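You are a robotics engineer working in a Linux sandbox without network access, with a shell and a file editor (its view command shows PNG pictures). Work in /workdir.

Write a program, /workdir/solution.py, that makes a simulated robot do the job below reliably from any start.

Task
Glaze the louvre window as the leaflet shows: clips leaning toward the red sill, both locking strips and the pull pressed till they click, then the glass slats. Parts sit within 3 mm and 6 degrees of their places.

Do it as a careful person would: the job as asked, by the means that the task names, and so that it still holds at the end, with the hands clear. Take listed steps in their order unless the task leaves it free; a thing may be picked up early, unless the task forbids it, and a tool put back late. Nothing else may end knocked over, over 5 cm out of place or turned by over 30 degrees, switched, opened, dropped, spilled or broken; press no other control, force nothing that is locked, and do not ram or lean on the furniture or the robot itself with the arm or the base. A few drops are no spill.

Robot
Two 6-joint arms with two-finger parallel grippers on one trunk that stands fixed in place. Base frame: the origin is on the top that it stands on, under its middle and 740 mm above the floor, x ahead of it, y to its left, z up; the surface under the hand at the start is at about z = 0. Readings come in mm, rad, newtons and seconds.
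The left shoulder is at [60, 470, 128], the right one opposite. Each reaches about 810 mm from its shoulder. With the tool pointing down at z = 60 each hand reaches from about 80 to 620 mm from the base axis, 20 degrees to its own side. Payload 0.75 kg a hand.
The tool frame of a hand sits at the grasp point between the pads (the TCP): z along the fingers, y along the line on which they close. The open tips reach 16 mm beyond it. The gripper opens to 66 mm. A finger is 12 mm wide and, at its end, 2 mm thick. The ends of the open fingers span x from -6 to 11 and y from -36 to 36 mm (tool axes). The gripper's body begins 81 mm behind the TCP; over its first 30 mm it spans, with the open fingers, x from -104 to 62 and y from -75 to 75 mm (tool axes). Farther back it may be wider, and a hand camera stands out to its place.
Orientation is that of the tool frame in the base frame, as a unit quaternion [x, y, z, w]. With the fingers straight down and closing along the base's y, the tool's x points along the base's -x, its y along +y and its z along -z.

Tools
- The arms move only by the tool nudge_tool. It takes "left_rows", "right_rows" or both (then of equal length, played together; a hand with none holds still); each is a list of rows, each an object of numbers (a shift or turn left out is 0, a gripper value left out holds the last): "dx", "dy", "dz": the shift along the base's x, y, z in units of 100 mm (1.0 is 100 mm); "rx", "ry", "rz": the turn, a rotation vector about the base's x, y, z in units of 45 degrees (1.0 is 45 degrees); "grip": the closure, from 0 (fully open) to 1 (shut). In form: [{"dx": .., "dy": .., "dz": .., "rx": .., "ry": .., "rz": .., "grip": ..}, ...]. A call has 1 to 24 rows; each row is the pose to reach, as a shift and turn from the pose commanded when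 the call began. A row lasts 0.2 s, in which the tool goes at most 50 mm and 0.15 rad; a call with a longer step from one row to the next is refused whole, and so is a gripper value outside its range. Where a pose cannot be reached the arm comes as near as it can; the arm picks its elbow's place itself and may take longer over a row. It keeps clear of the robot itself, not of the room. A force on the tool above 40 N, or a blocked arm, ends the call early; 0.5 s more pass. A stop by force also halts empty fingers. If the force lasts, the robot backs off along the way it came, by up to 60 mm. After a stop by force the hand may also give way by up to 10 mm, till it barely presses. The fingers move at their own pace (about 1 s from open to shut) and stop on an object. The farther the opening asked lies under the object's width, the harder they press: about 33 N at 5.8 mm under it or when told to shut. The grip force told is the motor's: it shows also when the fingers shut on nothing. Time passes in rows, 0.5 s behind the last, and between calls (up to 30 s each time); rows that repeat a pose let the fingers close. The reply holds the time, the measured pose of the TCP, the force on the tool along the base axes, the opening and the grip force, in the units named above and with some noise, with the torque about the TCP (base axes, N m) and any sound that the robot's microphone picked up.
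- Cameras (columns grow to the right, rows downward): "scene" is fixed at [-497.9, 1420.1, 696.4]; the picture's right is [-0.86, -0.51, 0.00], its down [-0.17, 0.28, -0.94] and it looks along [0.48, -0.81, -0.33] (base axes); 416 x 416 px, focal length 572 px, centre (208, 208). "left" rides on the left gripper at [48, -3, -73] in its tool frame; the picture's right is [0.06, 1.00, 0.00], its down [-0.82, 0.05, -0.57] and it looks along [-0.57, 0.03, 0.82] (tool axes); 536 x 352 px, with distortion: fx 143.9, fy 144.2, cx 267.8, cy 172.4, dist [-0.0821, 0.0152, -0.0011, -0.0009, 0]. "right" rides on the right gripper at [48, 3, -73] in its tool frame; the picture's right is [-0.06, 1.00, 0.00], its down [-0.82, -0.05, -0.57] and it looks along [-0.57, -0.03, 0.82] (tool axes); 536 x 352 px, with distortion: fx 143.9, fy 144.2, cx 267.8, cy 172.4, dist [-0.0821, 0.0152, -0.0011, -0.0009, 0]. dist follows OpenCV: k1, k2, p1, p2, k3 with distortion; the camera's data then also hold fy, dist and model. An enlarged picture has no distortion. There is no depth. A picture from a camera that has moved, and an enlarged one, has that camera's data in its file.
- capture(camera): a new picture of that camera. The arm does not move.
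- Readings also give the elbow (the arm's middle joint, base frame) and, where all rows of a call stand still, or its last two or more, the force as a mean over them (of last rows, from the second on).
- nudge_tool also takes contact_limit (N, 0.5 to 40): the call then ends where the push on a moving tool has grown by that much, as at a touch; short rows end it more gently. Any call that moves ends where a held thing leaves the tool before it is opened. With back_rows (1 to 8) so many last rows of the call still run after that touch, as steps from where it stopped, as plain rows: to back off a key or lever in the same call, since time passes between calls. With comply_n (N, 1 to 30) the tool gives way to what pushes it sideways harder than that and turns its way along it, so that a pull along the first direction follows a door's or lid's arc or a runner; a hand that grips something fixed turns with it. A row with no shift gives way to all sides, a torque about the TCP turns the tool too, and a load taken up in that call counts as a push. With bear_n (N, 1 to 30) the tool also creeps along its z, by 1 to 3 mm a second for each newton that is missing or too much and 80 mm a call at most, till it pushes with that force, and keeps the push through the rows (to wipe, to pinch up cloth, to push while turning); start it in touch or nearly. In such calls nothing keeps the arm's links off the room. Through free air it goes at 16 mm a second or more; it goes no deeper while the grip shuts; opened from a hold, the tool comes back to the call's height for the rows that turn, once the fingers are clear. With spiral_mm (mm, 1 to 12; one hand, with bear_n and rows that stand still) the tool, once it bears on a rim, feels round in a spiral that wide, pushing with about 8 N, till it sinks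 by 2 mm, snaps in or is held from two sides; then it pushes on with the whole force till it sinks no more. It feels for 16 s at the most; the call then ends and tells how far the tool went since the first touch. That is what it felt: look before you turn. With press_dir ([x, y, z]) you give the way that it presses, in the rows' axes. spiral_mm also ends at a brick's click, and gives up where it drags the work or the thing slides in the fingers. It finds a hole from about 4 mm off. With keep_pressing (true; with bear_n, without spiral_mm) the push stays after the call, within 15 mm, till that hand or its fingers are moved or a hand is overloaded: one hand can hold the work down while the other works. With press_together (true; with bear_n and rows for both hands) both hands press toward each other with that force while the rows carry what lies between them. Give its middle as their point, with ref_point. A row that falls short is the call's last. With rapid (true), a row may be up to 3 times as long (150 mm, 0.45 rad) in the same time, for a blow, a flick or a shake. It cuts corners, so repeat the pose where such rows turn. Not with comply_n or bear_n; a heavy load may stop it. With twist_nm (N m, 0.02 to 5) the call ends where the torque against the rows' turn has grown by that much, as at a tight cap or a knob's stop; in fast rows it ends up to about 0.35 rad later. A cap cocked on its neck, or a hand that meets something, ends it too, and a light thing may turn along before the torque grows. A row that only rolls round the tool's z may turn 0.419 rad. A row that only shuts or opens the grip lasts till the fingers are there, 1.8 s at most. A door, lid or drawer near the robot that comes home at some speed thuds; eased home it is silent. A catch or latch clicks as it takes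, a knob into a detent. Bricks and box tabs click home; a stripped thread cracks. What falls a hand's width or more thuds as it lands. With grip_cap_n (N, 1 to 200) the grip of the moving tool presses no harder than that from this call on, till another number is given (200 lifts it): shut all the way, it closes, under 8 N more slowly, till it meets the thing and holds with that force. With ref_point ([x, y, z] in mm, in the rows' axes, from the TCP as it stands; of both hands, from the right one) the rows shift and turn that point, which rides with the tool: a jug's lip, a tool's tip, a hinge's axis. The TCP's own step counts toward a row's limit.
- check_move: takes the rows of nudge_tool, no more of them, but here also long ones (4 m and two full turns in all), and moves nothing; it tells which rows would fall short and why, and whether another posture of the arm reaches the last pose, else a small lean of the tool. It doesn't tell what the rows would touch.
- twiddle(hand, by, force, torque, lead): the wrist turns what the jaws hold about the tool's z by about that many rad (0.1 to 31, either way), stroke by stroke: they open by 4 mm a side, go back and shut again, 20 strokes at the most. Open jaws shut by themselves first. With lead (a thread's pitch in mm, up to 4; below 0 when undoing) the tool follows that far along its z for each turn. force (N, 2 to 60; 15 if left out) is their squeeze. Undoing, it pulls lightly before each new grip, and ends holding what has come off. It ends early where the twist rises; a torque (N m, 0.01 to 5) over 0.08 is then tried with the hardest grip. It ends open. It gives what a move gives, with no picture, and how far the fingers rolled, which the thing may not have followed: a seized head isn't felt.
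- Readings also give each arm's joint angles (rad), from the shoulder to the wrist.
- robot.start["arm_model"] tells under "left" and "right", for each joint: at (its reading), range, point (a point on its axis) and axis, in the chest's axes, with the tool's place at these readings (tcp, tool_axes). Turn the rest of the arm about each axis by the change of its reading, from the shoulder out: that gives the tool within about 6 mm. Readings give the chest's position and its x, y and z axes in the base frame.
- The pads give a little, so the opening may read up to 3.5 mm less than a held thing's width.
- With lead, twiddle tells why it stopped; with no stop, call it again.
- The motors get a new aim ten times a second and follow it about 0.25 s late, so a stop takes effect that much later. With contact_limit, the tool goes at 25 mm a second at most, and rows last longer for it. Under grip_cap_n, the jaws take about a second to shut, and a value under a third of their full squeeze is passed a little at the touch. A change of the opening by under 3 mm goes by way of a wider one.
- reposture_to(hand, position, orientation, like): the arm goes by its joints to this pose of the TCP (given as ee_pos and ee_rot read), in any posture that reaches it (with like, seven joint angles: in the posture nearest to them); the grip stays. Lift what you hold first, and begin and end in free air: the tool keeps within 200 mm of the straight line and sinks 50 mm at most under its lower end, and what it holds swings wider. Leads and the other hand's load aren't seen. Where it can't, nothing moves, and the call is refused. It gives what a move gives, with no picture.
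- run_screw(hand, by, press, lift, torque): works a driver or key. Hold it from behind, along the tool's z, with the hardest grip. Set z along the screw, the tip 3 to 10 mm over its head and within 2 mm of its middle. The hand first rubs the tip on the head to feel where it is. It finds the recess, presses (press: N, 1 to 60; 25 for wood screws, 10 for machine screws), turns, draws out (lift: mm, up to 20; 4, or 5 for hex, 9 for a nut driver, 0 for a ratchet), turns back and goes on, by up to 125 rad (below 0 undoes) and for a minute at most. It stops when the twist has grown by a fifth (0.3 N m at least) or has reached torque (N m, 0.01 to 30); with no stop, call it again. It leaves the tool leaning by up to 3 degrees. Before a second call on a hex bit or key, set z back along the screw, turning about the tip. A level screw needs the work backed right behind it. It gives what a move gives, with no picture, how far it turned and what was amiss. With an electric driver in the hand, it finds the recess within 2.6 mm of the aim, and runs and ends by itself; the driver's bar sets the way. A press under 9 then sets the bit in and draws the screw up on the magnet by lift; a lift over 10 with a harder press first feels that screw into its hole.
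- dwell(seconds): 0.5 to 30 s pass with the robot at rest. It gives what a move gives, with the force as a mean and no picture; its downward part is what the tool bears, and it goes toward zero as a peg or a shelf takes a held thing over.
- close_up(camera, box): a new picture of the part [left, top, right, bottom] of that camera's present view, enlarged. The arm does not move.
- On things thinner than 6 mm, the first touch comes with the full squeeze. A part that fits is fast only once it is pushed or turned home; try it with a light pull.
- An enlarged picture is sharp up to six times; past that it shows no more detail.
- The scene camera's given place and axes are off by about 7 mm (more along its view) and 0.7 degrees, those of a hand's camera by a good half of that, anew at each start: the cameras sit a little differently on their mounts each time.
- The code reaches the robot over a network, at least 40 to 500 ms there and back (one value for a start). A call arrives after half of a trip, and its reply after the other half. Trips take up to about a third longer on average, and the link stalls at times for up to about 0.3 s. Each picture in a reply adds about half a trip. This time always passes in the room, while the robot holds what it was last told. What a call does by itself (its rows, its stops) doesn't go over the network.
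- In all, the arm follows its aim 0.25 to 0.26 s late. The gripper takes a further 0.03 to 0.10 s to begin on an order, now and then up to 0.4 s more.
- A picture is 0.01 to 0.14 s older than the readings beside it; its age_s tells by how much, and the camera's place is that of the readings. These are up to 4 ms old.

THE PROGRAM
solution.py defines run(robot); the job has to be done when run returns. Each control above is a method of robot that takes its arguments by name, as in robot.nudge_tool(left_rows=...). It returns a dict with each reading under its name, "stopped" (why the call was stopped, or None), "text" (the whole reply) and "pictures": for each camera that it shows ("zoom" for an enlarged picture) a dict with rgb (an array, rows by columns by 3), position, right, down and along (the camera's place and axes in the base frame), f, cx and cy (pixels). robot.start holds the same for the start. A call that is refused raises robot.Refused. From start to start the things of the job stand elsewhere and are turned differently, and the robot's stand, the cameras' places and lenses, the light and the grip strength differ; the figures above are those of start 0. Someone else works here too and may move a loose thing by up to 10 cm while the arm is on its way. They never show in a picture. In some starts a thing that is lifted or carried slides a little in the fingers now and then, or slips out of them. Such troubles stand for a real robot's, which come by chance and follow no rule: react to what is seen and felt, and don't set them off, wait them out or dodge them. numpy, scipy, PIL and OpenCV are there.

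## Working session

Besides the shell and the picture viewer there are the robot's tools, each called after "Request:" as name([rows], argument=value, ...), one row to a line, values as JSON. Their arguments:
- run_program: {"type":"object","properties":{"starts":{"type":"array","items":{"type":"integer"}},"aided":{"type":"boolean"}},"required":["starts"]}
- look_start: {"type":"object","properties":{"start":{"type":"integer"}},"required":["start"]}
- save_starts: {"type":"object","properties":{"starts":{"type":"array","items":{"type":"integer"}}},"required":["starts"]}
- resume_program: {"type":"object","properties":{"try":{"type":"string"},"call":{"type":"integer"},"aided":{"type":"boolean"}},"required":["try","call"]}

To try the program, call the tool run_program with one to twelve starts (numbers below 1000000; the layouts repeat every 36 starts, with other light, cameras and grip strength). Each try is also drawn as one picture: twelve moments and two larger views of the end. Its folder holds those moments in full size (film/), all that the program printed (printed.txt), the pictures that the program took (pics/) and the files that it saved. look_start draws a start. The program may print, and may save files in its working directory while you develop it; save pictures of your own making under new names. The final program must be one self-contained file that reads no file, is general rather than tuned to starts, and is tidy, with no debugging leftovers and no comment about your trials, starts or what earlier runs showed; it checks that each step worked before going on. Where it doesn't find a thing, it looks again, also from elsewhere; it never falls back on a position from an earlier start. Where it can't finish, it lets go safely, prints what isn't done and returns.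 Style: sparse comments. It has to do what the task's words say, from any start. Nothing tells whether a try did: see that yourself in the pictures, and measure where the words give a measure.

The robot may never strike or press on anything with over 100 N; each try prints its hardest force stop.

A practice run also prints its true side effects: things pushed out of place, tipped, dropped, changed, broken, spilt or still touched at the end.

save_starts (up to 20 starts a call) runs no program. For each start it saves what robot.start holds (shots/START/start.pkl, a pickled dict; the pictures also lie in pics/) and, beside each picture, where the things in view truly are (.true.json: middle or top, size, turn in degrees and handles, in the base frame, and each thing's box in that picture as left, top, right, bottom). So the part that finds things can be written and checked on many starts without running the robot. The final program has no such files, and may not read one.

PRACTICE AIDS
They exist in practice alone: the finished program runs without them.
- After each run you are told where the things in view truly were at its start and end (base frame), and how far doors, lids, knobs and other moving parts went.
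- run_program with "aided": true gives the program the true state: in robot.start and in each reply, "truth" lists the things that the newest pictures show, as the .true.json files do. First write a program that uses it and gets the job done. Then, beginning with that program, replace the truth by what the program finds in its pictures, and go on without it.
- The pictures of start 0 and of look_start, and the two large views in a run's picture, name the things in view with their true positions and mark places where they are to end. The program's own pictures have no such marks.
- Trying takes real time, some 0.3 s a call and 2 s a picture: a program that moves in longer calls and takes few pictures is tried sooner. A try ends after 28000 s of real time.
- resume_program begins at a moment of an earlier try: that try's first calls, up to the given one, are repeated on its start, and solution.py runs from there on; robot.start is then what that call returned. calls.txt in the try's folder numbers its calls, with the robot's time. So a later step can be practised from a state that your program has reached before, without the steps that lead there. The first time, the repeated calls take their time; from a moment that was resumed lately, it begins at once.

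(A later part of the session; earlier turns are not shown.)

```bash
cd /workdir; cat src/e_arm.py src/f_rig.py
```

```text
# ---------------------------------------------------------------- the arms

# How far a joint trails its command: fixed, by its load, by friction, and by friction under load.
LAG = np.array([(0, 0, -5.7, 0), (0, 2.8, -3, -1.2), (0, 2.9, -2, -1.3),
                (0, 11, -2.7, -2.5), (0, 4, -1.7, -2.5), (0, 0, -5.3, 0)]) * 1e-3
LAG_DOUBT = np.array([(1, 0, 1.5, 0), (1.5, .4, 1.5, .3), (2, .6, 2, .4),
                      (1, 2, 1, 1), (1, 1.5, 1, 1), (1, 0, 1.5, 0)])[..., None] ** 2 * np.eye(4) * 1e-6
LINK_BALLS = ((1, (0, 0, 0), 60), (1, (0, 0, 100), 35), (1, (0, 0, 160), 35), (1, (0, 0, 220), 40),
              (1, (20, 0, 285), 60), (2, (0, 0, 0), 55), (2, (0, 0, 60), 35), (2, (0, 0, 110), 30),
              (2, (0, 0, 160), 36), (2, (0, 0, 205), 38), (2, (0, 0, 255), 40), (2, (0, 0, 300), 42))
OPEN = 66.


class Arm:
    """One arm: its readings, its calibration and its motion."""

    def __init__(self, rig, name):
        self.rig, self.name, self.side = rig, name, 1 if name == 'left' else -1
        along = unit([-.5735, .034 * self.side, .8182])
        down = unit(np.cross(along, [.0595 * self.side, 1, 0]))
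        self.given_mount = pose(np.c_[np.cross(down, along), down, along], [47.7, -2.8 * self.side, -73.1])
        self.mount = self.given_mount
        self.errors = np.zeros(23)
        self.lag, self.lag_doubt = LAG, LAG_DOUBT
        self.camera_offsets = []
        self.aim = self.held = self.table = self.way_out = None
        self.update()
        self.sighted = self.q

    @property
    def other(self):
        return self.rig.arms[self.side > 0]

    @property
    def width(self):
        return self.rig.reading[self.name + '_gripper_width']

    def update(self):
        """Joint values, made finer by the reading of the tool's pose."""
        reading, s = self.rig.reading, self.side
        q = np.array(reading[self.name + '_joint angles'])[[0, 1, 3, 4, 5, 6]] * [-s, 1, 1, -s, 1, -s]
        T = pose(Rotation.from_quat(reading[self.name + '_ee_rot']).as_matrix(), reading[self.name + '_ee_pos'])
        F, J, weight = forward(s, q), jacobian(s, q), spread(.1, .06) ** -2
        miss = np.r_[T[:3, 3] - F[:3, 3], untwist(T @ inv(F))[3:]]
        self.q = q + np.linalg.solve(J.T * weight @ J + np.eye(6) * 4e6, J.T @ (weight * miss))

    def corrections(self, q, errors):
        """Joint offsets and flex, and the pose error of the arm's foot."""
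        flex = np.r_[0, errors[6:11]] if errors.ndim == 1 else np.c_[np.zeros(len(errors)), errors[:, 6:11]]
        foot = pose(p=shoulder(self.side))
        return errors[..., :6] + flex * gravity(self.side, q), foot @ twist(errors[..., 11:17]) @ inv(foot)

    def tool(self, q=None, errors=None):
        """True pose of the tool at these joint readings."""
        q = self.q if q is None else q
        errors = self.errors if errors is None else errors
        offsets, foot = self.corrections(q, errors)
        return foot @ forward(self.side, q + offsets) @ twist(errors[..., 17:])

    def solve(self, T):
        """Joint readings at which the tool truly has this pose."""
        q = inverse(self.side, inv(self.corrections(self.q, self.errors)[1]) @ T @ inv(twist(self.errors[17:])))
        return q - self.corrections(q, self.errors)[0]

    def balls(self, q, width=None, held=None):
        hand = hand_balls(self.width if width is None else width)
        if held:
            part, grip = held
            hand = np.r_[hand, np.c_[apply(grip, part.balls[:, :3]), part.balls[:, 3]]]
        links = chain(self.side, q + self.errors[:6])
        centres = [apply(links[..., k, :, :], [at]) for k, at, _ in LINK_BALLS]
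        centres.append(apply(self.tool(q), hand[:, :3]))
        return np.concatenate(centres, -2), np.r_[[r for *_, r in LINK_BALLS], hand[:, 3]]

    def room(self, q, bodies, width=None, held=None, alone=False):
        """Gap (up to 30 mm) to the bodies and to the other arm; negative out of reach."""
        centres, radii = self.balls(q, width, held)
        gap = clearance(centres[..., 4:, :], radii[4:], bodies + FIXTURES)
        first = len(LINK_BALLS)
        gap = np.minimum(gap, ball_gap(centres[..., :5, :], radii[:5], centres[..., first - 1:, :], radii[first - 1:]))
        if not alone:
            gap = np.minimum(gap, ball_gap(centres, radii, *self.other.balls(self.other.q, held=self.other.held)))
        return np.where(slack(q) > 0, gap, -99)

    def sync(self):
        """Make the commanded pose known again by naming it outright."""
        aim = self.aim_for(self.q, np.zeros(6))
        T = forward(self.side, aim)
        self.rig.call('reposture_to', hand=self.name, position=T[:3, 3].tolist(),
                      orientation=Rotation.from_matrix(T[:3, :3]).as_quat().tolist())
        self.aim = aim

    def loads(self, q, way):
        torque = gravity(self.side, q, self.held[0].mass if self.held else 0)
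        return np.stack(np.broadcast_arrays(1., torque, way, way * abs(torque)), -1)

    def aim_for(self, q, way):
        """Command that makes up for sag and for friction in joints that move this way."""
        return q - (self.loads(q, way) * self.lag).sum(-1)

    def play(self, aims, opening=None, **options):
        """Command these joint values, one to a row."""
        rows = [self.aim]
        for aim in aims:
            a, b = forward(self.side, np.array([rows[-1], aim]))
            n = int(max(norm(a[:3, 3] - b[:3, 3]) / 47, angle(a, b) / 8.2)) + 1
            rows += list(np.linspace(rows[-1], aim, n + 1)[1:])
        rows = np.array(rows[1:])
        grip = {} if opening is None else {'grip': float(np.clip(1 - opening / OPEN, 0, 1))}
        while len(rows):
            start, T = forward(self.side, self.aim), forward(self.side, rows[:24])
            T = T[:np.r_[angle(T, start) > 160, True].argmax()]
            steps = np.c_[(T[:, :3, 3] - start[:3, 3]) / 100, untwist(T @ inv(start))[:, 3:] / (np.pi / 4)]
            steps = [dict(zip(('dx', 'dy', 'dz', 'rx', 'ry', 'rz'), step), **grip) for step in steps.tolist()]
            reply = self.rig.call('nudge_tool', **{self.name + '_rows': steps}, **options)
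            self.aim, rows = rows[len(T) - 1], rows[len(T):]
            if reply['stopped'] or 'out of reach' in reply['text']:
                self.sync()
                raise Trouble(f"the {self.name} arm stopped: {reply['stopped'] or 'out of reach'}")

    def follow(self, path, pace=1., opening=None):
        """Run along a joint path, easing in and out of each leg."""
        aims = []
        for a, b in zip(path, path[1:]):
            T = forward(self.side, np.linspace(a, b, 30))
            length = np.r_[0, np.maximum(norm(np.diff(T[:, :3, 3], axis=0), axis=1) / 45,
                                         angle(T[1:], T[:-1]) / 7.8).cumsum()] / pace + np.arange(30) * 1e-6
            ease = min(1., length[-1] / 2)
            marks = np.r_[ease * .5, np.linspace(ease, length[-1] - ease, int(length[-1] - 2 * ease) + 2)[1:],
                          length[-1] - ease * .3, length[-1]][-2 if length[-1] < .7 else 0:]
            share = np.interp(marks, length, np.linspace(0, 1, 30))
            aims += list(self.aim_for(a + share[:, None] * (b - a), np.clip((b - a) / .004, -1, 1)))
        self.play(aims + aims[-1:], opening)
        self.learn(b, np.clip((b - a) / .004, -1, 1))

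    def glide(self, *targets, step=4., opening=None, free=True):
        """Move in straight lines through these poses of the tool; in free air, learn from the miss."""
        q, here, aims = self.q, self.tool(), []
        for T in targets:
            change = untwist(inv(here) @ T)
            n = int(max(norm(change[:3]), 120 * norm(change[3:])) / step) + 1
            path = np.r_[[q], self.solve(here @ twist(np.linspace(0, 1, n + 1)[1:, None] * change))]
            if slack(path[1:]).min() < -.06 or abs(np.diff(path, axis=0)).max() > .4:
                raise Trouble(f'the {self.name} arm does not reach')
            ways = np.clip(np.diff(path, axis=0) * n / .0015, -1, 1)
            aims += list(self.aim_for(path[1:], ways))
            q, here = path[-1], T
        self.play(aims + aims[-1:], opening)
        if free:
            self.learn(q, ways[-1])

    def learn(self, q, way):
        miss, loads = self.q - q, self.loads(q, way)
        cross = (self.lag_doubt @ loads[..., None])[..., 0]
        gain = cross * ((abs(way) > .99) * (abs(miss) < .02) / ((cross * loads).sum(1) + 1e-5))[:, None]
        self.lag = self.lag + gain * miss[:, None]
        self.lag_doubt = self.lag_doubt - gain[:, :, None] * cross[:, None] + .005 * LAG_DOUBT

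    def settle(self, T, points, tolerance, tries=4):
        """Glide to a pose, and again until these points of the tool are near enough to their places."""
        for _ in range(tries):
            self.glide(T)
            if norm(apply(self.tool(), points) - apply(T, points), axis=-1).max() < tolerance:
                break

    def back_off(self):
        """Leave close quarters by the way that was noted for it."""
        T, self.way_out = self.way_out, None
        if T is not None:
            self.glide(T, step=7, free=False)

    def fingers(self, opening):
        self.play([self.aim] * 2, opening)

    def route(self, goal, bodies):
        """A collision-free joint path, by way of one or two other postures if need be."""
        def room(q):
            return self.room(q, bodies, held=self.held)

        ends = np.array([self.q, goal])
        allowed = np.minimum(room(ends) - 1.5, 18)

        def free(a, b):
            n = int(abs(b - a) @ [40, 40, 35, 15, 20, 8]) + 3
            q = np.linspace(a, b, n)[1:-1]
            away = (abs(q[:, None] - ends) @ [400, 400, 350, 150, 200, 80])
            need = np.minimum((allowed + .08 * away).min(1), 18)
            return all((room(q[k::4]) > need[k::4]).all() for k in range(min(4, len(q))))

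        if free(*ends):
            return list(ends)
        tools = self.tool(ends)
        near = [self.solve(shift(z=up) @ tools @ shift(z=-back))
                for up, back in ((40, 0), (0, 50), (90, 0), (50, 50), (160, 0), (110, 70), (240, 0))]
        vias = np.r_[np.concatenate(near), [self.rest(), (near[4][0] + near[4][1]) / 2]]
        for attempt in range(3):
            if attempt:
                extra = ends[0] + RNG.random((40, 1)) * (ends[1] - ends[0]) + RNG.normal(size=(40, 6)) * .3 * attempt
                vias = np.r_[vias, extra - [0, .25, .1, 0, 0, 0]]
            vias = vias[room(vias) > 12]
            checked = {}

            def leg(i, j):
                if (i, j) not in checked:
                    checked[i, j] = free(nodes[i], nodes[j])
                return checked[i, j]

            nodes = np.r_[ends, vias]
            cost = (abs(nodes[:, None] - nodes) * [2, 2, 2, 1, 1, 1]).max(-1) + .3
            options = [(0, i, 1) for i in range(2, len(nodes))]
            options += [(0, i, j, 1) for i, j in product(range(2, len(nodes)), repeat=2) if i != j]
            for option in sorted(options, key=lambda o: cost[o[:-1], o[1:]].sum()):
                if len(checked) > 150:
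                    break
                if leg(*option[:2]) and leg(*option[-2:]) and leg(*option[1:3]):
                    return list(nodes[list(option)])
        raise Trouble(f'no free path for the {self.name} arm')

    def go(self, q, bodies, opening=None):
        self.way_out = None
        self.follow(self.route(q, bodies), .6 if self.held and self.held[0].mass > .1 else 1, opening)

    def facing(self, eye, target, roll, slant=7):
        """Joint values that put the camera at eye and the target above the fingertips in its picture."""
        ahead = unit(np.subtract(target, eye))
        side = unit(np.cross(ahead, -rz(roll)[..., :3, 0]))
        T = pose(np.stack([np.cross(side, ahead), side, ahead], -1), eye) @ ry(slant)
        return self.solve(T @ shift(*-self.mount[:3, 3]))

    def viewpoint(self, points, distance, bodies, dislike, hiding):
        """A free posture that shows the points from about this far; dislike rates directions to the eye."""
        target, n = points.mean(0), 4000
        toward = unit(RNG.normal(size=(n, 3)))
        toward[:, 2] = abs(toward[:, 2])
        far = np.exp(abs(RNG.normal(size=n)) * .5)
        eyes = target + toward * (distance * far)[:, None]
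        q = self.facing(eyes, target, RNG.uniform(0, 360, n), RNG.uniform(0, 20, n))
        cost = dislike(toward) + 1.5 * np.log(far) + .25 * (abs(q - self.q) * [2, 2, 2, 1, 1, 1]).max(1)
        order, best = np.flatnonzero(slack(q) > .04), []
        order = order[np.argsort(cost[order])]
        for first in range(0, len(order), 60):
            if len(best) < 40:
                k = order[first:first + 60]
                best += list(k[self.room(q[k], bodies) > 20])
        if not best:
            raise Trouble(f'the {self.name} camera has no viewpoint')
        centres, radii = self.other.balls(self.other.q)
        for k in best:
            tool = self.tool(q[k])
            seen = apply(inv(tool @ self.mount), points)
            hidden = (abs(seen[:, :2]) > seen[:, 2:] * (1.4, 1.15)).any(1)
            for solid, T in hiding + [(hand_solid(round(OPEN)), tool)]:
                hidden |= solid.hides(apply(inv(T), points), apply(inv(T), eyes[k]))
            ray, offset = unit(eyes[k] - points), centres[:, None] - points
            along = np.clip((offset * ray).sum(2), 0, norm(eyes[k] - target))
            hidden |= (norm(offset - along[..., None] * ray, axis=2) < radii[:, None]).any(0)
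            cost[k] += 5 * hidden.mean()
        return q[min(best, key=lambda k: cost[k])]

    def rest(self, turn=.1):
        return np.array([turn * self.side, -.55, 1.75, 0, 1.6, 0])


# ---------------------------------------------------------------- the robot and its calibration

# Per arm: joint offsets, joint flex, pose of its foot, and a rest that changes with the posture.
ARM_ERRORS = np.r_[.03, .025, .025, .05, .05, .05, .0008, .001, .005, .005, 1e-5, spread(3, .5), spread(.7, .17)]
WIDE_BOX = (90, 0, 446, 234)


class Rig:
    """The robot, with a Kalman filter over the arms' errors and the places of the frame and the tray."""

    def __init__(self, robot):
        self.robot, self.reading = robot, robot.start
        self.arms = [Arm(self, 'left'), Arm(self, 'right')]
        self.cov, self.marks, self.clicks = None, [np.eye(4), np.eye(4)], 0
        self.lens = {name: {k: v for k, v in picture.items() if k != 'rgb'}
                     for name, picture in robot.start['pictures'].items()}

    def call(self, tool, **arguments):
        try:
            self.reading = getattr(self.robot, tool)(**arguments)
        except self.robot.Refused as refusal:
            raise Trouble(f'{tool} was refused: {refusal}') from None
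        for arm in self.arms:
            arm.update()
        self.clicks += bool(re.search('heard:.*(snap|click)', self.reading['text']))
        return self.reading

    def snap(self, arm, points=None, margin=8):
        """A picture of the wide view, or enlarged to hold these points."""
        window = WIDE_BOX
        if points is not None:
            seen, lens = apply(inv(arm.tool() @ arm.mount), points), self.lens[arm.name]
            xy = np.clip(seen[:, :2] / np.maximum(seen[:, 2:], 1), -1.5, 1.5)
            r2 = (xy * xy).sum(1, keepdims=True)
            uv = xy * (1 + r2 * (lens['dist'][0] + r2 * lens['dist'][1])) * lens['f'] + (lens['cx'], lens['cy'])
            half = np.clip(np.ptp(uv, axis=0) / 2 + margin, (40, 26), (200, 130))
            middle = np.clip((uv.min(0) + uv.max(0)) / 2, half, (536, 352) - half)
            window = np.r_[middle - half, middle + half].round(1)
        picture = self.robot.close_up(camera=arm.name, box=[float(v) for v in window])['pictures']['zoom']
        return self.shot(arm, picture)

    def shot(self, arm, picture):
        R = Rotation.from_matrix(np.c_[picture['right'], picture['down'], picture['along']]).as_matrix()
        T = pose(R, picture['position']) @ inv(arm.given_mount)
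        arm.camera_offsets.append(T[:3, 3] - forward(arm.side, arm.q)[:3, 3])
        arm.q = inverse(arm.side, shift(*-np.median(arm.camera_offsets, 0)) @ T)
        return Shot(arm, picture, arm.q)

    @property
    def frame(self):
        return self.marks[0]

    def doubt(self, mm, degrees, anew=None, mark=0):
        k = slice(46 + 3 * mark, 49 + 3 * mark)
        if anew is not None:
            self.marks[mark] = anew
            self.cov[k], self.cov[:, k] = 0, 0
        self.cov[k, k] += np.diag([mm, mm, np.radians(degrees)]) ** 2

    def sight(self, shot, solid=FRAME, bodies=(), guess=None):
        """Fit the frame or the tray in a shot and learn from it; tells whether it was there."""
        arm, mark = shot.arm, int(solid is TRAY)
        first, place = 0 if arm.side > 0 else 23, self.marks[mark]
        own, rest = np.r_[first:first + 23, 46 + 3 * mark:49 + 3 * mark], slice(first + 17, first + 23)
        kept = np.exp(-abs(shot.q - arm.sighted) @ [3, 3, 3, 1.5, 1.5, 1])
        arm.sighted = shot.q
        arm.errors[17:] *= kept
        self.cov[rest] *= kept
        self.cov[:, rest] *= kept
        self.cov[rest, rest] += np.diag(ARM_ERRORS[17:] ** 2 * (1.02 - kept ** 2))
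        shot.place()
        before = shot.camera

        def moved(T, change):
            return shift(change[..., 0], change[..., 1]) @ T @ spin(2, change[..., 2])

        def view(change):
            """How the thing would seem moved, about the camera, after this change of state."""
            camera = arm.tool(shot.q, arm.errors + change[..., :23]) @ arm.mount
            return untwist(inv(camera) @ moved(place, change[..., 23:]) @ inv(place) @ before)

        H = view(np.eye(26) * 1e-5).T / 1e-5
        cross = self.cov[:, own] @ H.T
        expected = H @ cross[own]
        if guess is None:
            T, quality, left = fit(solid, place, [shot], expected, before, bodies=bodies)
        else:
            guess = fit(FRAME_FACE, guess, [shot], spread((8, 8, 12), 2.5), tint='top', bodies=bodies, starts=100)[0]
            T, quality, left = fit(solid, guess, [shot], spread(3, .6), bodies=bodies)
            left = adjoint(inv(before) @ guess @ shift(*solid.middle), left)
        measured, change = untwist(inv(before) @ T @ inv(place) @ before), np.zeros(len(self.cov))
        self.last = quality, measured, expected + left
        if quality < .58 or measured @ np.linalg.solve(expected + left, measured) > 45:
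            return False
        gain = cross @ np.linalg.inv(expected if guess is None else expected + left)
        for _ in range(4):
            change = gain @ (measured - view(change[own]) + H @ change[own])
        self.cov -= gain @ (expected - left if guess is None else expected + left) @ gain.T
        for k, each in enumerate(self.arms):
            each.errors = each.errors + change[23 * k:23 * k + 23]
        self.marks = [moved(T, step) for T, step in zip(self.marks, change[46:].reshape(2, 3))]
        shot.place()
        return True

    def calibrate(self, shots):
        """Camera mounts, the arms' errors and the frame's place from the first pictures."""
        self.cov = np.diag(np.r_[ARM_ERRORS, ARM_ERRORS, np.ones(6)] ** 2)
        for arm in self.arms:
            own = [shot for shot in shots if shot.arm is arm]
            arm.table, arm.errors = table_colour(own), np.zeros(23)
            arm.mount, quality = find_mount(arm, own)
            if quality < .5:
                arm.mount = arm.given_mount
                raise Trouble(f'the {arm.name} camera does not make out its fingers')
        used = self.find_frame(shots)
        if min(sum(shot.arm is arm for shot in used) for arm in self.arms) < 2:
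            raise Trouble('the frame was not made out well enough')

    def find_frame(self, shots, fitted=()):
        """Find the frame anywhere in these shots; gives those in which it was measured."""
        for shot in shots:
            shot.place()
        score, frame = max((spot_frame([shot]) for shot in shots), key=lambda found: found[0])
        if score < .45:
            raise Trouble('the frame is not in sight')
        self.doubt(40, 8, frame)
        yaws = np.degrees(np.arctan2(frame[1, 0], frame[0, 0])) + np.arange(-12, 13, 4)
        spotted = sorted(((*spot_frame([shot], yaws), shot) for shot in shots), key=lambda found: -found[0])
        used = []
        for score, guess, shot in spotted:
            before = shot.camera
            shot.place()
            guess = shot.camera @ inv(before) @ guess
            if score > .3 and norm(guess[:3, 3] - self.frame[:3, 3]) < 110:
                if self.sight(shot, FRAME, [(solid, guess @ T) for solid, T in fitted], guess):
                    used.append(shot)
        if not used:
            raise Trouble('the frame was not made out')
        bodies = [(solid, self.frame @ T) for solid, T in fitted]
        return used + [shot for shot in shots if shot not in used and self.sight(shot, FRAME, bodies)]
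```

```bash
cd /workdir; cat src/g_plan.py src/h_job.py
```

```text
# ---------------------------------------------------------------- choosing how to hold a part

PICK_PLAY, PLACE_PLAY = 13, 7
STANDOFF = 45
HANDOVER_COST = 4.


def rate(arm, tools, widths, bodies, least=2.5):
    """Cost of working through each row of tool poses; infinite where the arm cannot."""
    cost = np.full(len(tools), np.inf)
    k = np.flatnonzero(tools[:, 0, 2, 2] < -.35)
    q = arm.solve(tools[k])
    limits = slack(q).min(1)
    smooth = (limits > .03) & (abs(np.diff(q, axis=1)).max((1, 2), initial=0) < .9)
    for width in np.unique(widths[k[smooth]]):
        use = smooth & (widths[k] == width)
        gap = arm.room(q[use], bodies, width, alone=True).min(1)
        cost[k[use]] = np.where(gap > least, (np.maximum(9 - gap, 0) / 5.3) ** 2 + ramp(limits[use], .3, .03) ** 2, np.inf)
    return cost


def picking(arm, tools, openings, bodies, least=2.5):
    """Cost of taking a part up with each of these poses of the tool."""
    rows = np.stack([tools, tools @ shift(z=-15), tools @ shift(z=-STANDOFF), shift(z=50) @ tools], 1)
    return rate(arm, rows, openings, bodies, least)


def snatching(arms, kind, T, bodies):
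    """Arm, grip, width and opening for getting a part out of a tight spot in any way."""
    grips = (kind.grips @ inv(kind.turns)[:, None]).reshape(-1, 4, 4)
    widths, costs = np.tile(kind.widths, len(kind.turns)), np.tile(kind.costs, len(kind.turns))
    if kind.spine:
        grips, widths, costs = map(np.concatenate, zip((grips, widths, costs), kind.rough_grips(T)))
    options = []
    for arm, play in product(arms, (12, 7)):
        total = picking(arm, T @ inv(grips), widths + play, bodies, -2) + costs - play / 5
        k = total.argmin()
        options.append((total[k], arm, grips[k], widths[k], widths[k] + play))
    cost, *choice = min(options, key=lambda option: option[0])
    LOG('   snatch %.1f' % cost, choice[0].name, apply(inv(choice[1]), PAD).round(), (T @ inv(choice[1]))[:3, 2], *choice[2:])
    if cost == np.inf:
        raise Trouble(f'no hand gets at the {kind.name}')
    return choice


def placing(arm, kind, grips, widths, goal, bodies):
    """Cost [turn, grip] of setting the part into its place."""
    tools, *above = [((goal @ shift(z=up) @ kind.turns)[:, None] @ inv(grips)).reshape(-1, 4, 4)
                     for up in (1.5, kind.travel, kind.travel + 35)]
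    rows = np.stack([tools, *above, tools @ shift(z=-35)], 1)
    cost = rate(arm, rows, np.tile(widths + PLACE_PLAY, len(kind.turns)), bodies, -2)
    lean = np.degrees(np.arccos(np.clip(-tools[:, :3, 2] @ goal[:3, 2], -1, 1)))
    tips = apply(inv(tools), apply(goal, kind.tips.mean(0)))
    cost += (lean / 40) ** 2 + (norm(tips[:, :2] - PAD[:2], axis=1) / 40) ** 2 + .4 * (tips[:, 0] < PAD[0] - 5)
    return cost.reshape(len(kind.turns), -1)


def passing(kind, grips, widths, takers):
    """For each grip, the cost of going on with the best of the other hand's grips, and that grip."""
    costs, chosen = np.full(len(grips), np.inf), [None] * len(grips)
    hands = np.array([hand_balls(width + PLACE_PLAY) for width in widths])
    centres = apply(inv(grips), hands[..., :3])
    for cost, grip, width in takers:
        hand = hand_balls(width + PICK_PLAY + 4)
        for turned in grip @ kind.turns[::1 + len(kind.turns) // 9]:
            apart = np.degrees(np.arccos(np.clip(grips[:, 2, :3] @ turned[2, :3], -1, 1)))
            total = cost + HANDOVER_COST + ((apart - 130) / 70) ** 2
            k = np.flatnonzero((apart > 70) & (total < costs))
            gap = ball_gap(centres[k], hands[0, :, 3], apply(inv(turned), hand[:, :3]), hand[:, 3])
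            total = total[k] + np.where(gap > 4, 1.5 * ramp(gap, 10, 4), np.inf)
            for i, value in zip(k, total):
                if value < costs[i]:
                    costs[i], chosen[i] = value, (turned, width)
    return costs, chosen


class Plan:
    """What it costs each arm to bring a part to its place from a given grip, with up to two hand-overs."""

    def __init__(self, kind, goal, bodies):
        self.kind, self.goal, self.bodies, self.known = kind, goal, bodies, {}

    def takers(self, arm, hops):
        kind = self.kind
        if (arm, hops) not in self.known:
            costs = self.onward(arm, kind.grips, kind.widths, hops)[0] + kind.costs
            best = np.argsort(costs)[:40]
            self.known[arm, hops] = [(costs[k], kind.grips[k], kind.widths[k]) for k in best if costs[k] < np.inf]
        return self.known[arm, hops]

    def onward(self, arm, grips, widths, hops):
        if hops:
            return passing(self.kind, grips, widths, self.takers(arm.other, hops - 1))
        costs = placing(arm, self.kind, grips, widths, self.goal, self.bodies)
        return costs.min(0), self.kind.turns[costs.argmin(0)]

    def first(self, arms, T, bodies):
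        """Cost, arm, grip, width and opening for taking up a part that lies at T."""
        kind, best = self.kind, (np.inf,)
        tools = ((T @ kind.turns)[:, None] @ inv(kind.grips)).reshape(-1, 4, 4)
        for play, extra in ((PICK_PLAY, 0), (8, 1.5)):
            for arm in arms:
                picks = picking(arm, tools, np.tile(kind.widths + play, len(kind.turns)), bodies)
                picks = picks.reshape(len(kind.turns), -1) + kind.costs + extra
                k = np.flatnonzero(picks.min(0) < np.inf)
                for hops in range(3):
                    if len(k) and picks.min() + hops * HANDOVER_COST < best[0]:
                        costs = picks.min(0)[k] + self.onward(arm, kind.grips[k], kind.widths[k], hops)[0]
                        g = k[costs.argmin()]
                        if costs.min() < best[0]:
                            grip = kind.grips[g] @ inv(kind.turns[picks[:, g].argmin()])
                            best = costs.min(), arm, grip, kind.widths[g], kind.widths[g] + play
        return best


def meeting(giver, taker_grip, width, bodies):
    """A posture of the giver from which the other hand can take the part."""
    (kind, grip), taker, n = giver.held, giver.other, 4000
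    R = Rotation.from_quat(RNG.normal(size=(n, 4))).as_matrix()
    T = pose(R, RNG.uniform((200, -150, 130), (450, 150, 260), (n, 3))) @ shift(*-kind.centre)
    tools, taking = T @ inv(grip), T @ inv(taker_grip)
    give = giver.solve(np.stack([tools, tools @ shift(z=-STANDOFF)], 1))
    take = taker.solve(np.stack([taking, taking @ shift(z=-STANDOFF)], 1))
    limits = np.minimum(slack(give), slack(take)).min(1)
    jump = np.maximum(abs(np.diff(give, axis=1)), abs(np.diff(take, axis=1))).max((1, 2))
    cost = np.where(limits > .08, 3 * ramp(limits, .45, .08) + 2 * jump + T[:, 2, 3] / 150, np.inf)
    for hand in (tools, taking):
        lever = apply(T, kind.centre) - apply(hand, PAD)
        cost += .2 * kind.mass * norm(lever[:, :2], axis=1) + .7 * hand[:, 2, 2]
    for k in np.argsort(cost)[:60]:
        if cost[k] < np.inf and min(giver.room(give[k], bodies, held=giver.held, alone=True).min(),
                                    taker.room(take[k], bodies, width + PICK_PLAY, alone=True).min()) > 20:
            return give[k, 0]
    raise Trouble(f'the hands cannot meet to pass the {kind.name}')


# ---------------------------------------------------------------- looking about

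# Eye, target and roll of the left camera for a look round; the right one mirrors them.
SURVEY = (((320, 220, 410), (330, 50), 0), ((190, 70, 400), (360, 0), 60), ((330, 160, 370), (340, -10), -140),
          ((370, 320, 410), (540, 250), -30), ((200, 330, 400), (150, 200), -60), ((360, 500, 400), (380, 470), 0))
UNSEEN = [(Solid([box((100, 480), (-300, 650), (0, 110)), box((480, 850), (-250, 450), (0, 270))]), shift())]


class Part:
    def __init__(self, kind, T):
        self.kind, self.T, self.home, self.place, self.tries = kind, T, T, None, 0

    def corners(self, grow):
        return box(*zip(self.kind.solid.low - grow, self.kind.solid.high + grow), self.T)

    def points(self):
        return apply(self.T, self.kind.balls[:, :3])


class Scene:
    """What is known to be on the table, and the looks that tell it."""

    def __init__(self, robot):
        self.rig = Rig(robot)
        self.arms = self.rig.arms
        self.parts, self.furniture, self.carried = [], [], None

    def fitted(self, *but):
        """The parts that are in, in the frame's axes."""
        return [(part.kind.solid, PLACES[part.place][1] @ part.kind.seat) for part in self.parts
                if part.place is not None and part not in but]

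    def bodies(self, *but):
        loose = [(part.kind.solid, part.T) for part in self.parts
                 if part.place is None and part not in but and part is not self.carried]
        window = [(FRAME, np.eye(4))] + self.fitted(*but)
        return [(solid, self.rig.frame @ T) for solid, T in window] + self.furniture + loose

    def park(self, arm, clear_of=None):
        """Move an arm aside, also from a posture that the other is to take."""
        for turn in (.1, .8, 1.5):
            q = arm.rest(turn)
            if clear_of is None or ball_gap(*arm.balls(q), *arm.other.balls(clear_of)) > 70:
                break
        if abs(arm.q - q).max() > .1:
            arm.go(q, self.bodies())

    def look_round(self, bodies, jitter=0):
        left, right = self.arms
        shots = []
        for arm, stops in ((right, SURVEY[3:]), (left, SURVEY), (right, SURVEY[:3])):
            for eye, target, roll in stops:
                mirror = np.array([1, arm.side, 1])
                eye = (eye + RNG.uniform(-jitter, jitter, 3) * (1, 1, 0)) * mirror
                try:
                    arm.go(arm.facing(eye, np.r_[target, 0] * mirror, roll * arm.side), bodies, OPEN)
                except Trouble:
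                    continue
                shots.append(self.rig.snap(arm))
        return shots

    def take_stock(self):
        """Calibrate, and find the frame, the leaflet, the holders and the parts."""
        rig, shots = self.rig, []
        for arm in self.arms:
            arm.sync()
        for jitter in (0, 30, 50):
            shots = self.look_round(UNSEEN, jitter) + shots[:12]
            try:
                rig.calibrate(shots)
                break
            except Trouble:
                if jitter == 50:
                    raise
        for shot in shots:
            shot.place()
        score, T = spot_leaflet(shots, self.bodies())
        if score > 1:
            self.furniture.append((LEAFLET, T))
        score, T = spot_holder(TRAY, shots, self.bodies())
        if score > .3:
            rig.doubt(8, 3, T, 1)
            for shot in best_shots(shots, TRAY, T, self.bodies(), 7):
                rig.sight(shot, TRAY, self.bodies())
            for shot in shots:
                shot.place()
            self.furniture.append((TRAY, rig.marks[1]))
        self.list_parts(shots)
        for solid, least in ((SLAT_RACK, .15), (PULL_RACK, .25), (STRIP_RACK, .1)):
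            score, T = spot_holder(solid, shots, self.bodies())
            LOG('   holder', nameof(solid), '%.2f' % score, T[:2, 3].round())
            if score > least:
                self.furniture.append((solid, T))

    def list_parts(self, shots, kinds=(SLAT, STRIP, PULL, WHITE, BLACK), near=None):
        """Add the parts that are still missing and show in these shots."""
        for kind in kinds:
            while sum(part.kind is kind for part in self.parts) < sum(wanted is kind for wanted, _ in PLACES):
                T = find_part(kind, shots, self.bodies(), near)
                if T is None:
                    break
                self.parts.append(Part(kind, T))

    def view(self, arm, points, distance, dislike, but, window=None):
        """A picture of these points, from a direction that is not disliked."""
        for last in (False, False, True):
            try:
                arm.go(arm.viewpoint(points, distance, self.bodies(), dislike, self.bodies(but)), self.bodies(), OPEN)
                return self.rig.snap(arm, points if window is None else window)
            except Trouble:
                if last:
                    raise

    def two_views(self, part, points, distance, window):
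        arm = min(self.arms, key=lambda arm: abs(norm(shoulder(arm.side) - points.mean(0)) - 350)
                  + 300 * (arm.side * points[:, 1].mean() < -100))
        self.park(arm.other)
        length = part.T[:3, np.argmax(part.kind.solid.high - part.kind.solid.low)] * part.kind.long
        first = self.view(arm, points, distance, lambda toward: 3 * abs(toward[:, 2] - .9) + 2 * abs(toward @ length),
                          part, window)
        before = unit(first.camera[:3, 3] - points.mean(0))
        return [first, self.view(arm, points, distance, lambda toward: 2 * abs(toward[:, 2] - .85)
                                 + 4 * abs(toward @ before - .72) + 2 * abs(toward @ length), part, window)]

    def search(self, part):
        """Look for a part about where it was last."""
        near = apply(part.T, part.kind.centre) * (1, 1, 0)
        self.parts.remove(part)
        points = near + lathe(((130, 10), (50, 10)), 8)
        self.list_parts(self.two_views(part, points, 320, near + lathe(((230, 0),), 8)), [part.kind], near)

    def locate(self, part):
        """Measure a loose part from close by, and let it rest on what is under it."""
        kind = part.kind
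        for _ in range(2):
            shots = self.two_views(part, part.points(), 130 + kind.solid.radius, part.corners(22))
            T, quality = seek(kind, shots, part.T, self.bodies(part))
            LOG('   seek', kind.name, '%.2f' % quality, apply(T, kind.solid.middle).round(1), 'tilt %.0f' % np.degrees(np.arccos(T[2, 2])), 'low %.1f' % apply(T, kind.solid.corners)[:, 2].min(), 'pic', len(PICS)); [keep('seek %.2f' % quality, shot, [(kind.solid, T)]) for shot in shots]
            if quality > GOOD_FIT:
                drops = np.arange(-5, 5.1, .5)
                points = apply(shift(z=drops) @ T, kind.solid.at[::3])
                free = (points[..., 2].min(1) > 0) & (clearance(points, 0, self.bodies(part)) > -1)
                part.T = shift(z=drops[free.argmax()] if free.any() and not free[0] else 0) @ T
                return
            if quality < .45:
                break
        self.search(part)
        raise Trouble(f'the {kind.name} is not where it was')

    def sight(self, arms, points, part):
        """Pictures of the frame from these hands, each matched to it; the part may be in the way."""
        rig, clips = self.rig, (WHITE.solid, BLACK.solid)
        shots = [rig.snap(arm, points) for arm in arms]
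        window = joined([(FRAME, np.eye(4))] + [body for body in self.fitted(part) if body[0] in clips])
        for doubt in (.7, 3):
            rig.doubt(doubt, doubt / 3)
            bodies = [body for body in self.bodies(part)[1:] if body[0] not in clips] + [(part.kind.solid, part.T)]
            seen = [rig.sight(shot, window, bodies) for shot in shots]
            if seen[0]:
                break
        for shot in shots:
            shot.place()
        if not any(seen):
            self.frame_lost = True
            raise Trouble('the frame is not where it was')
        return shots
```

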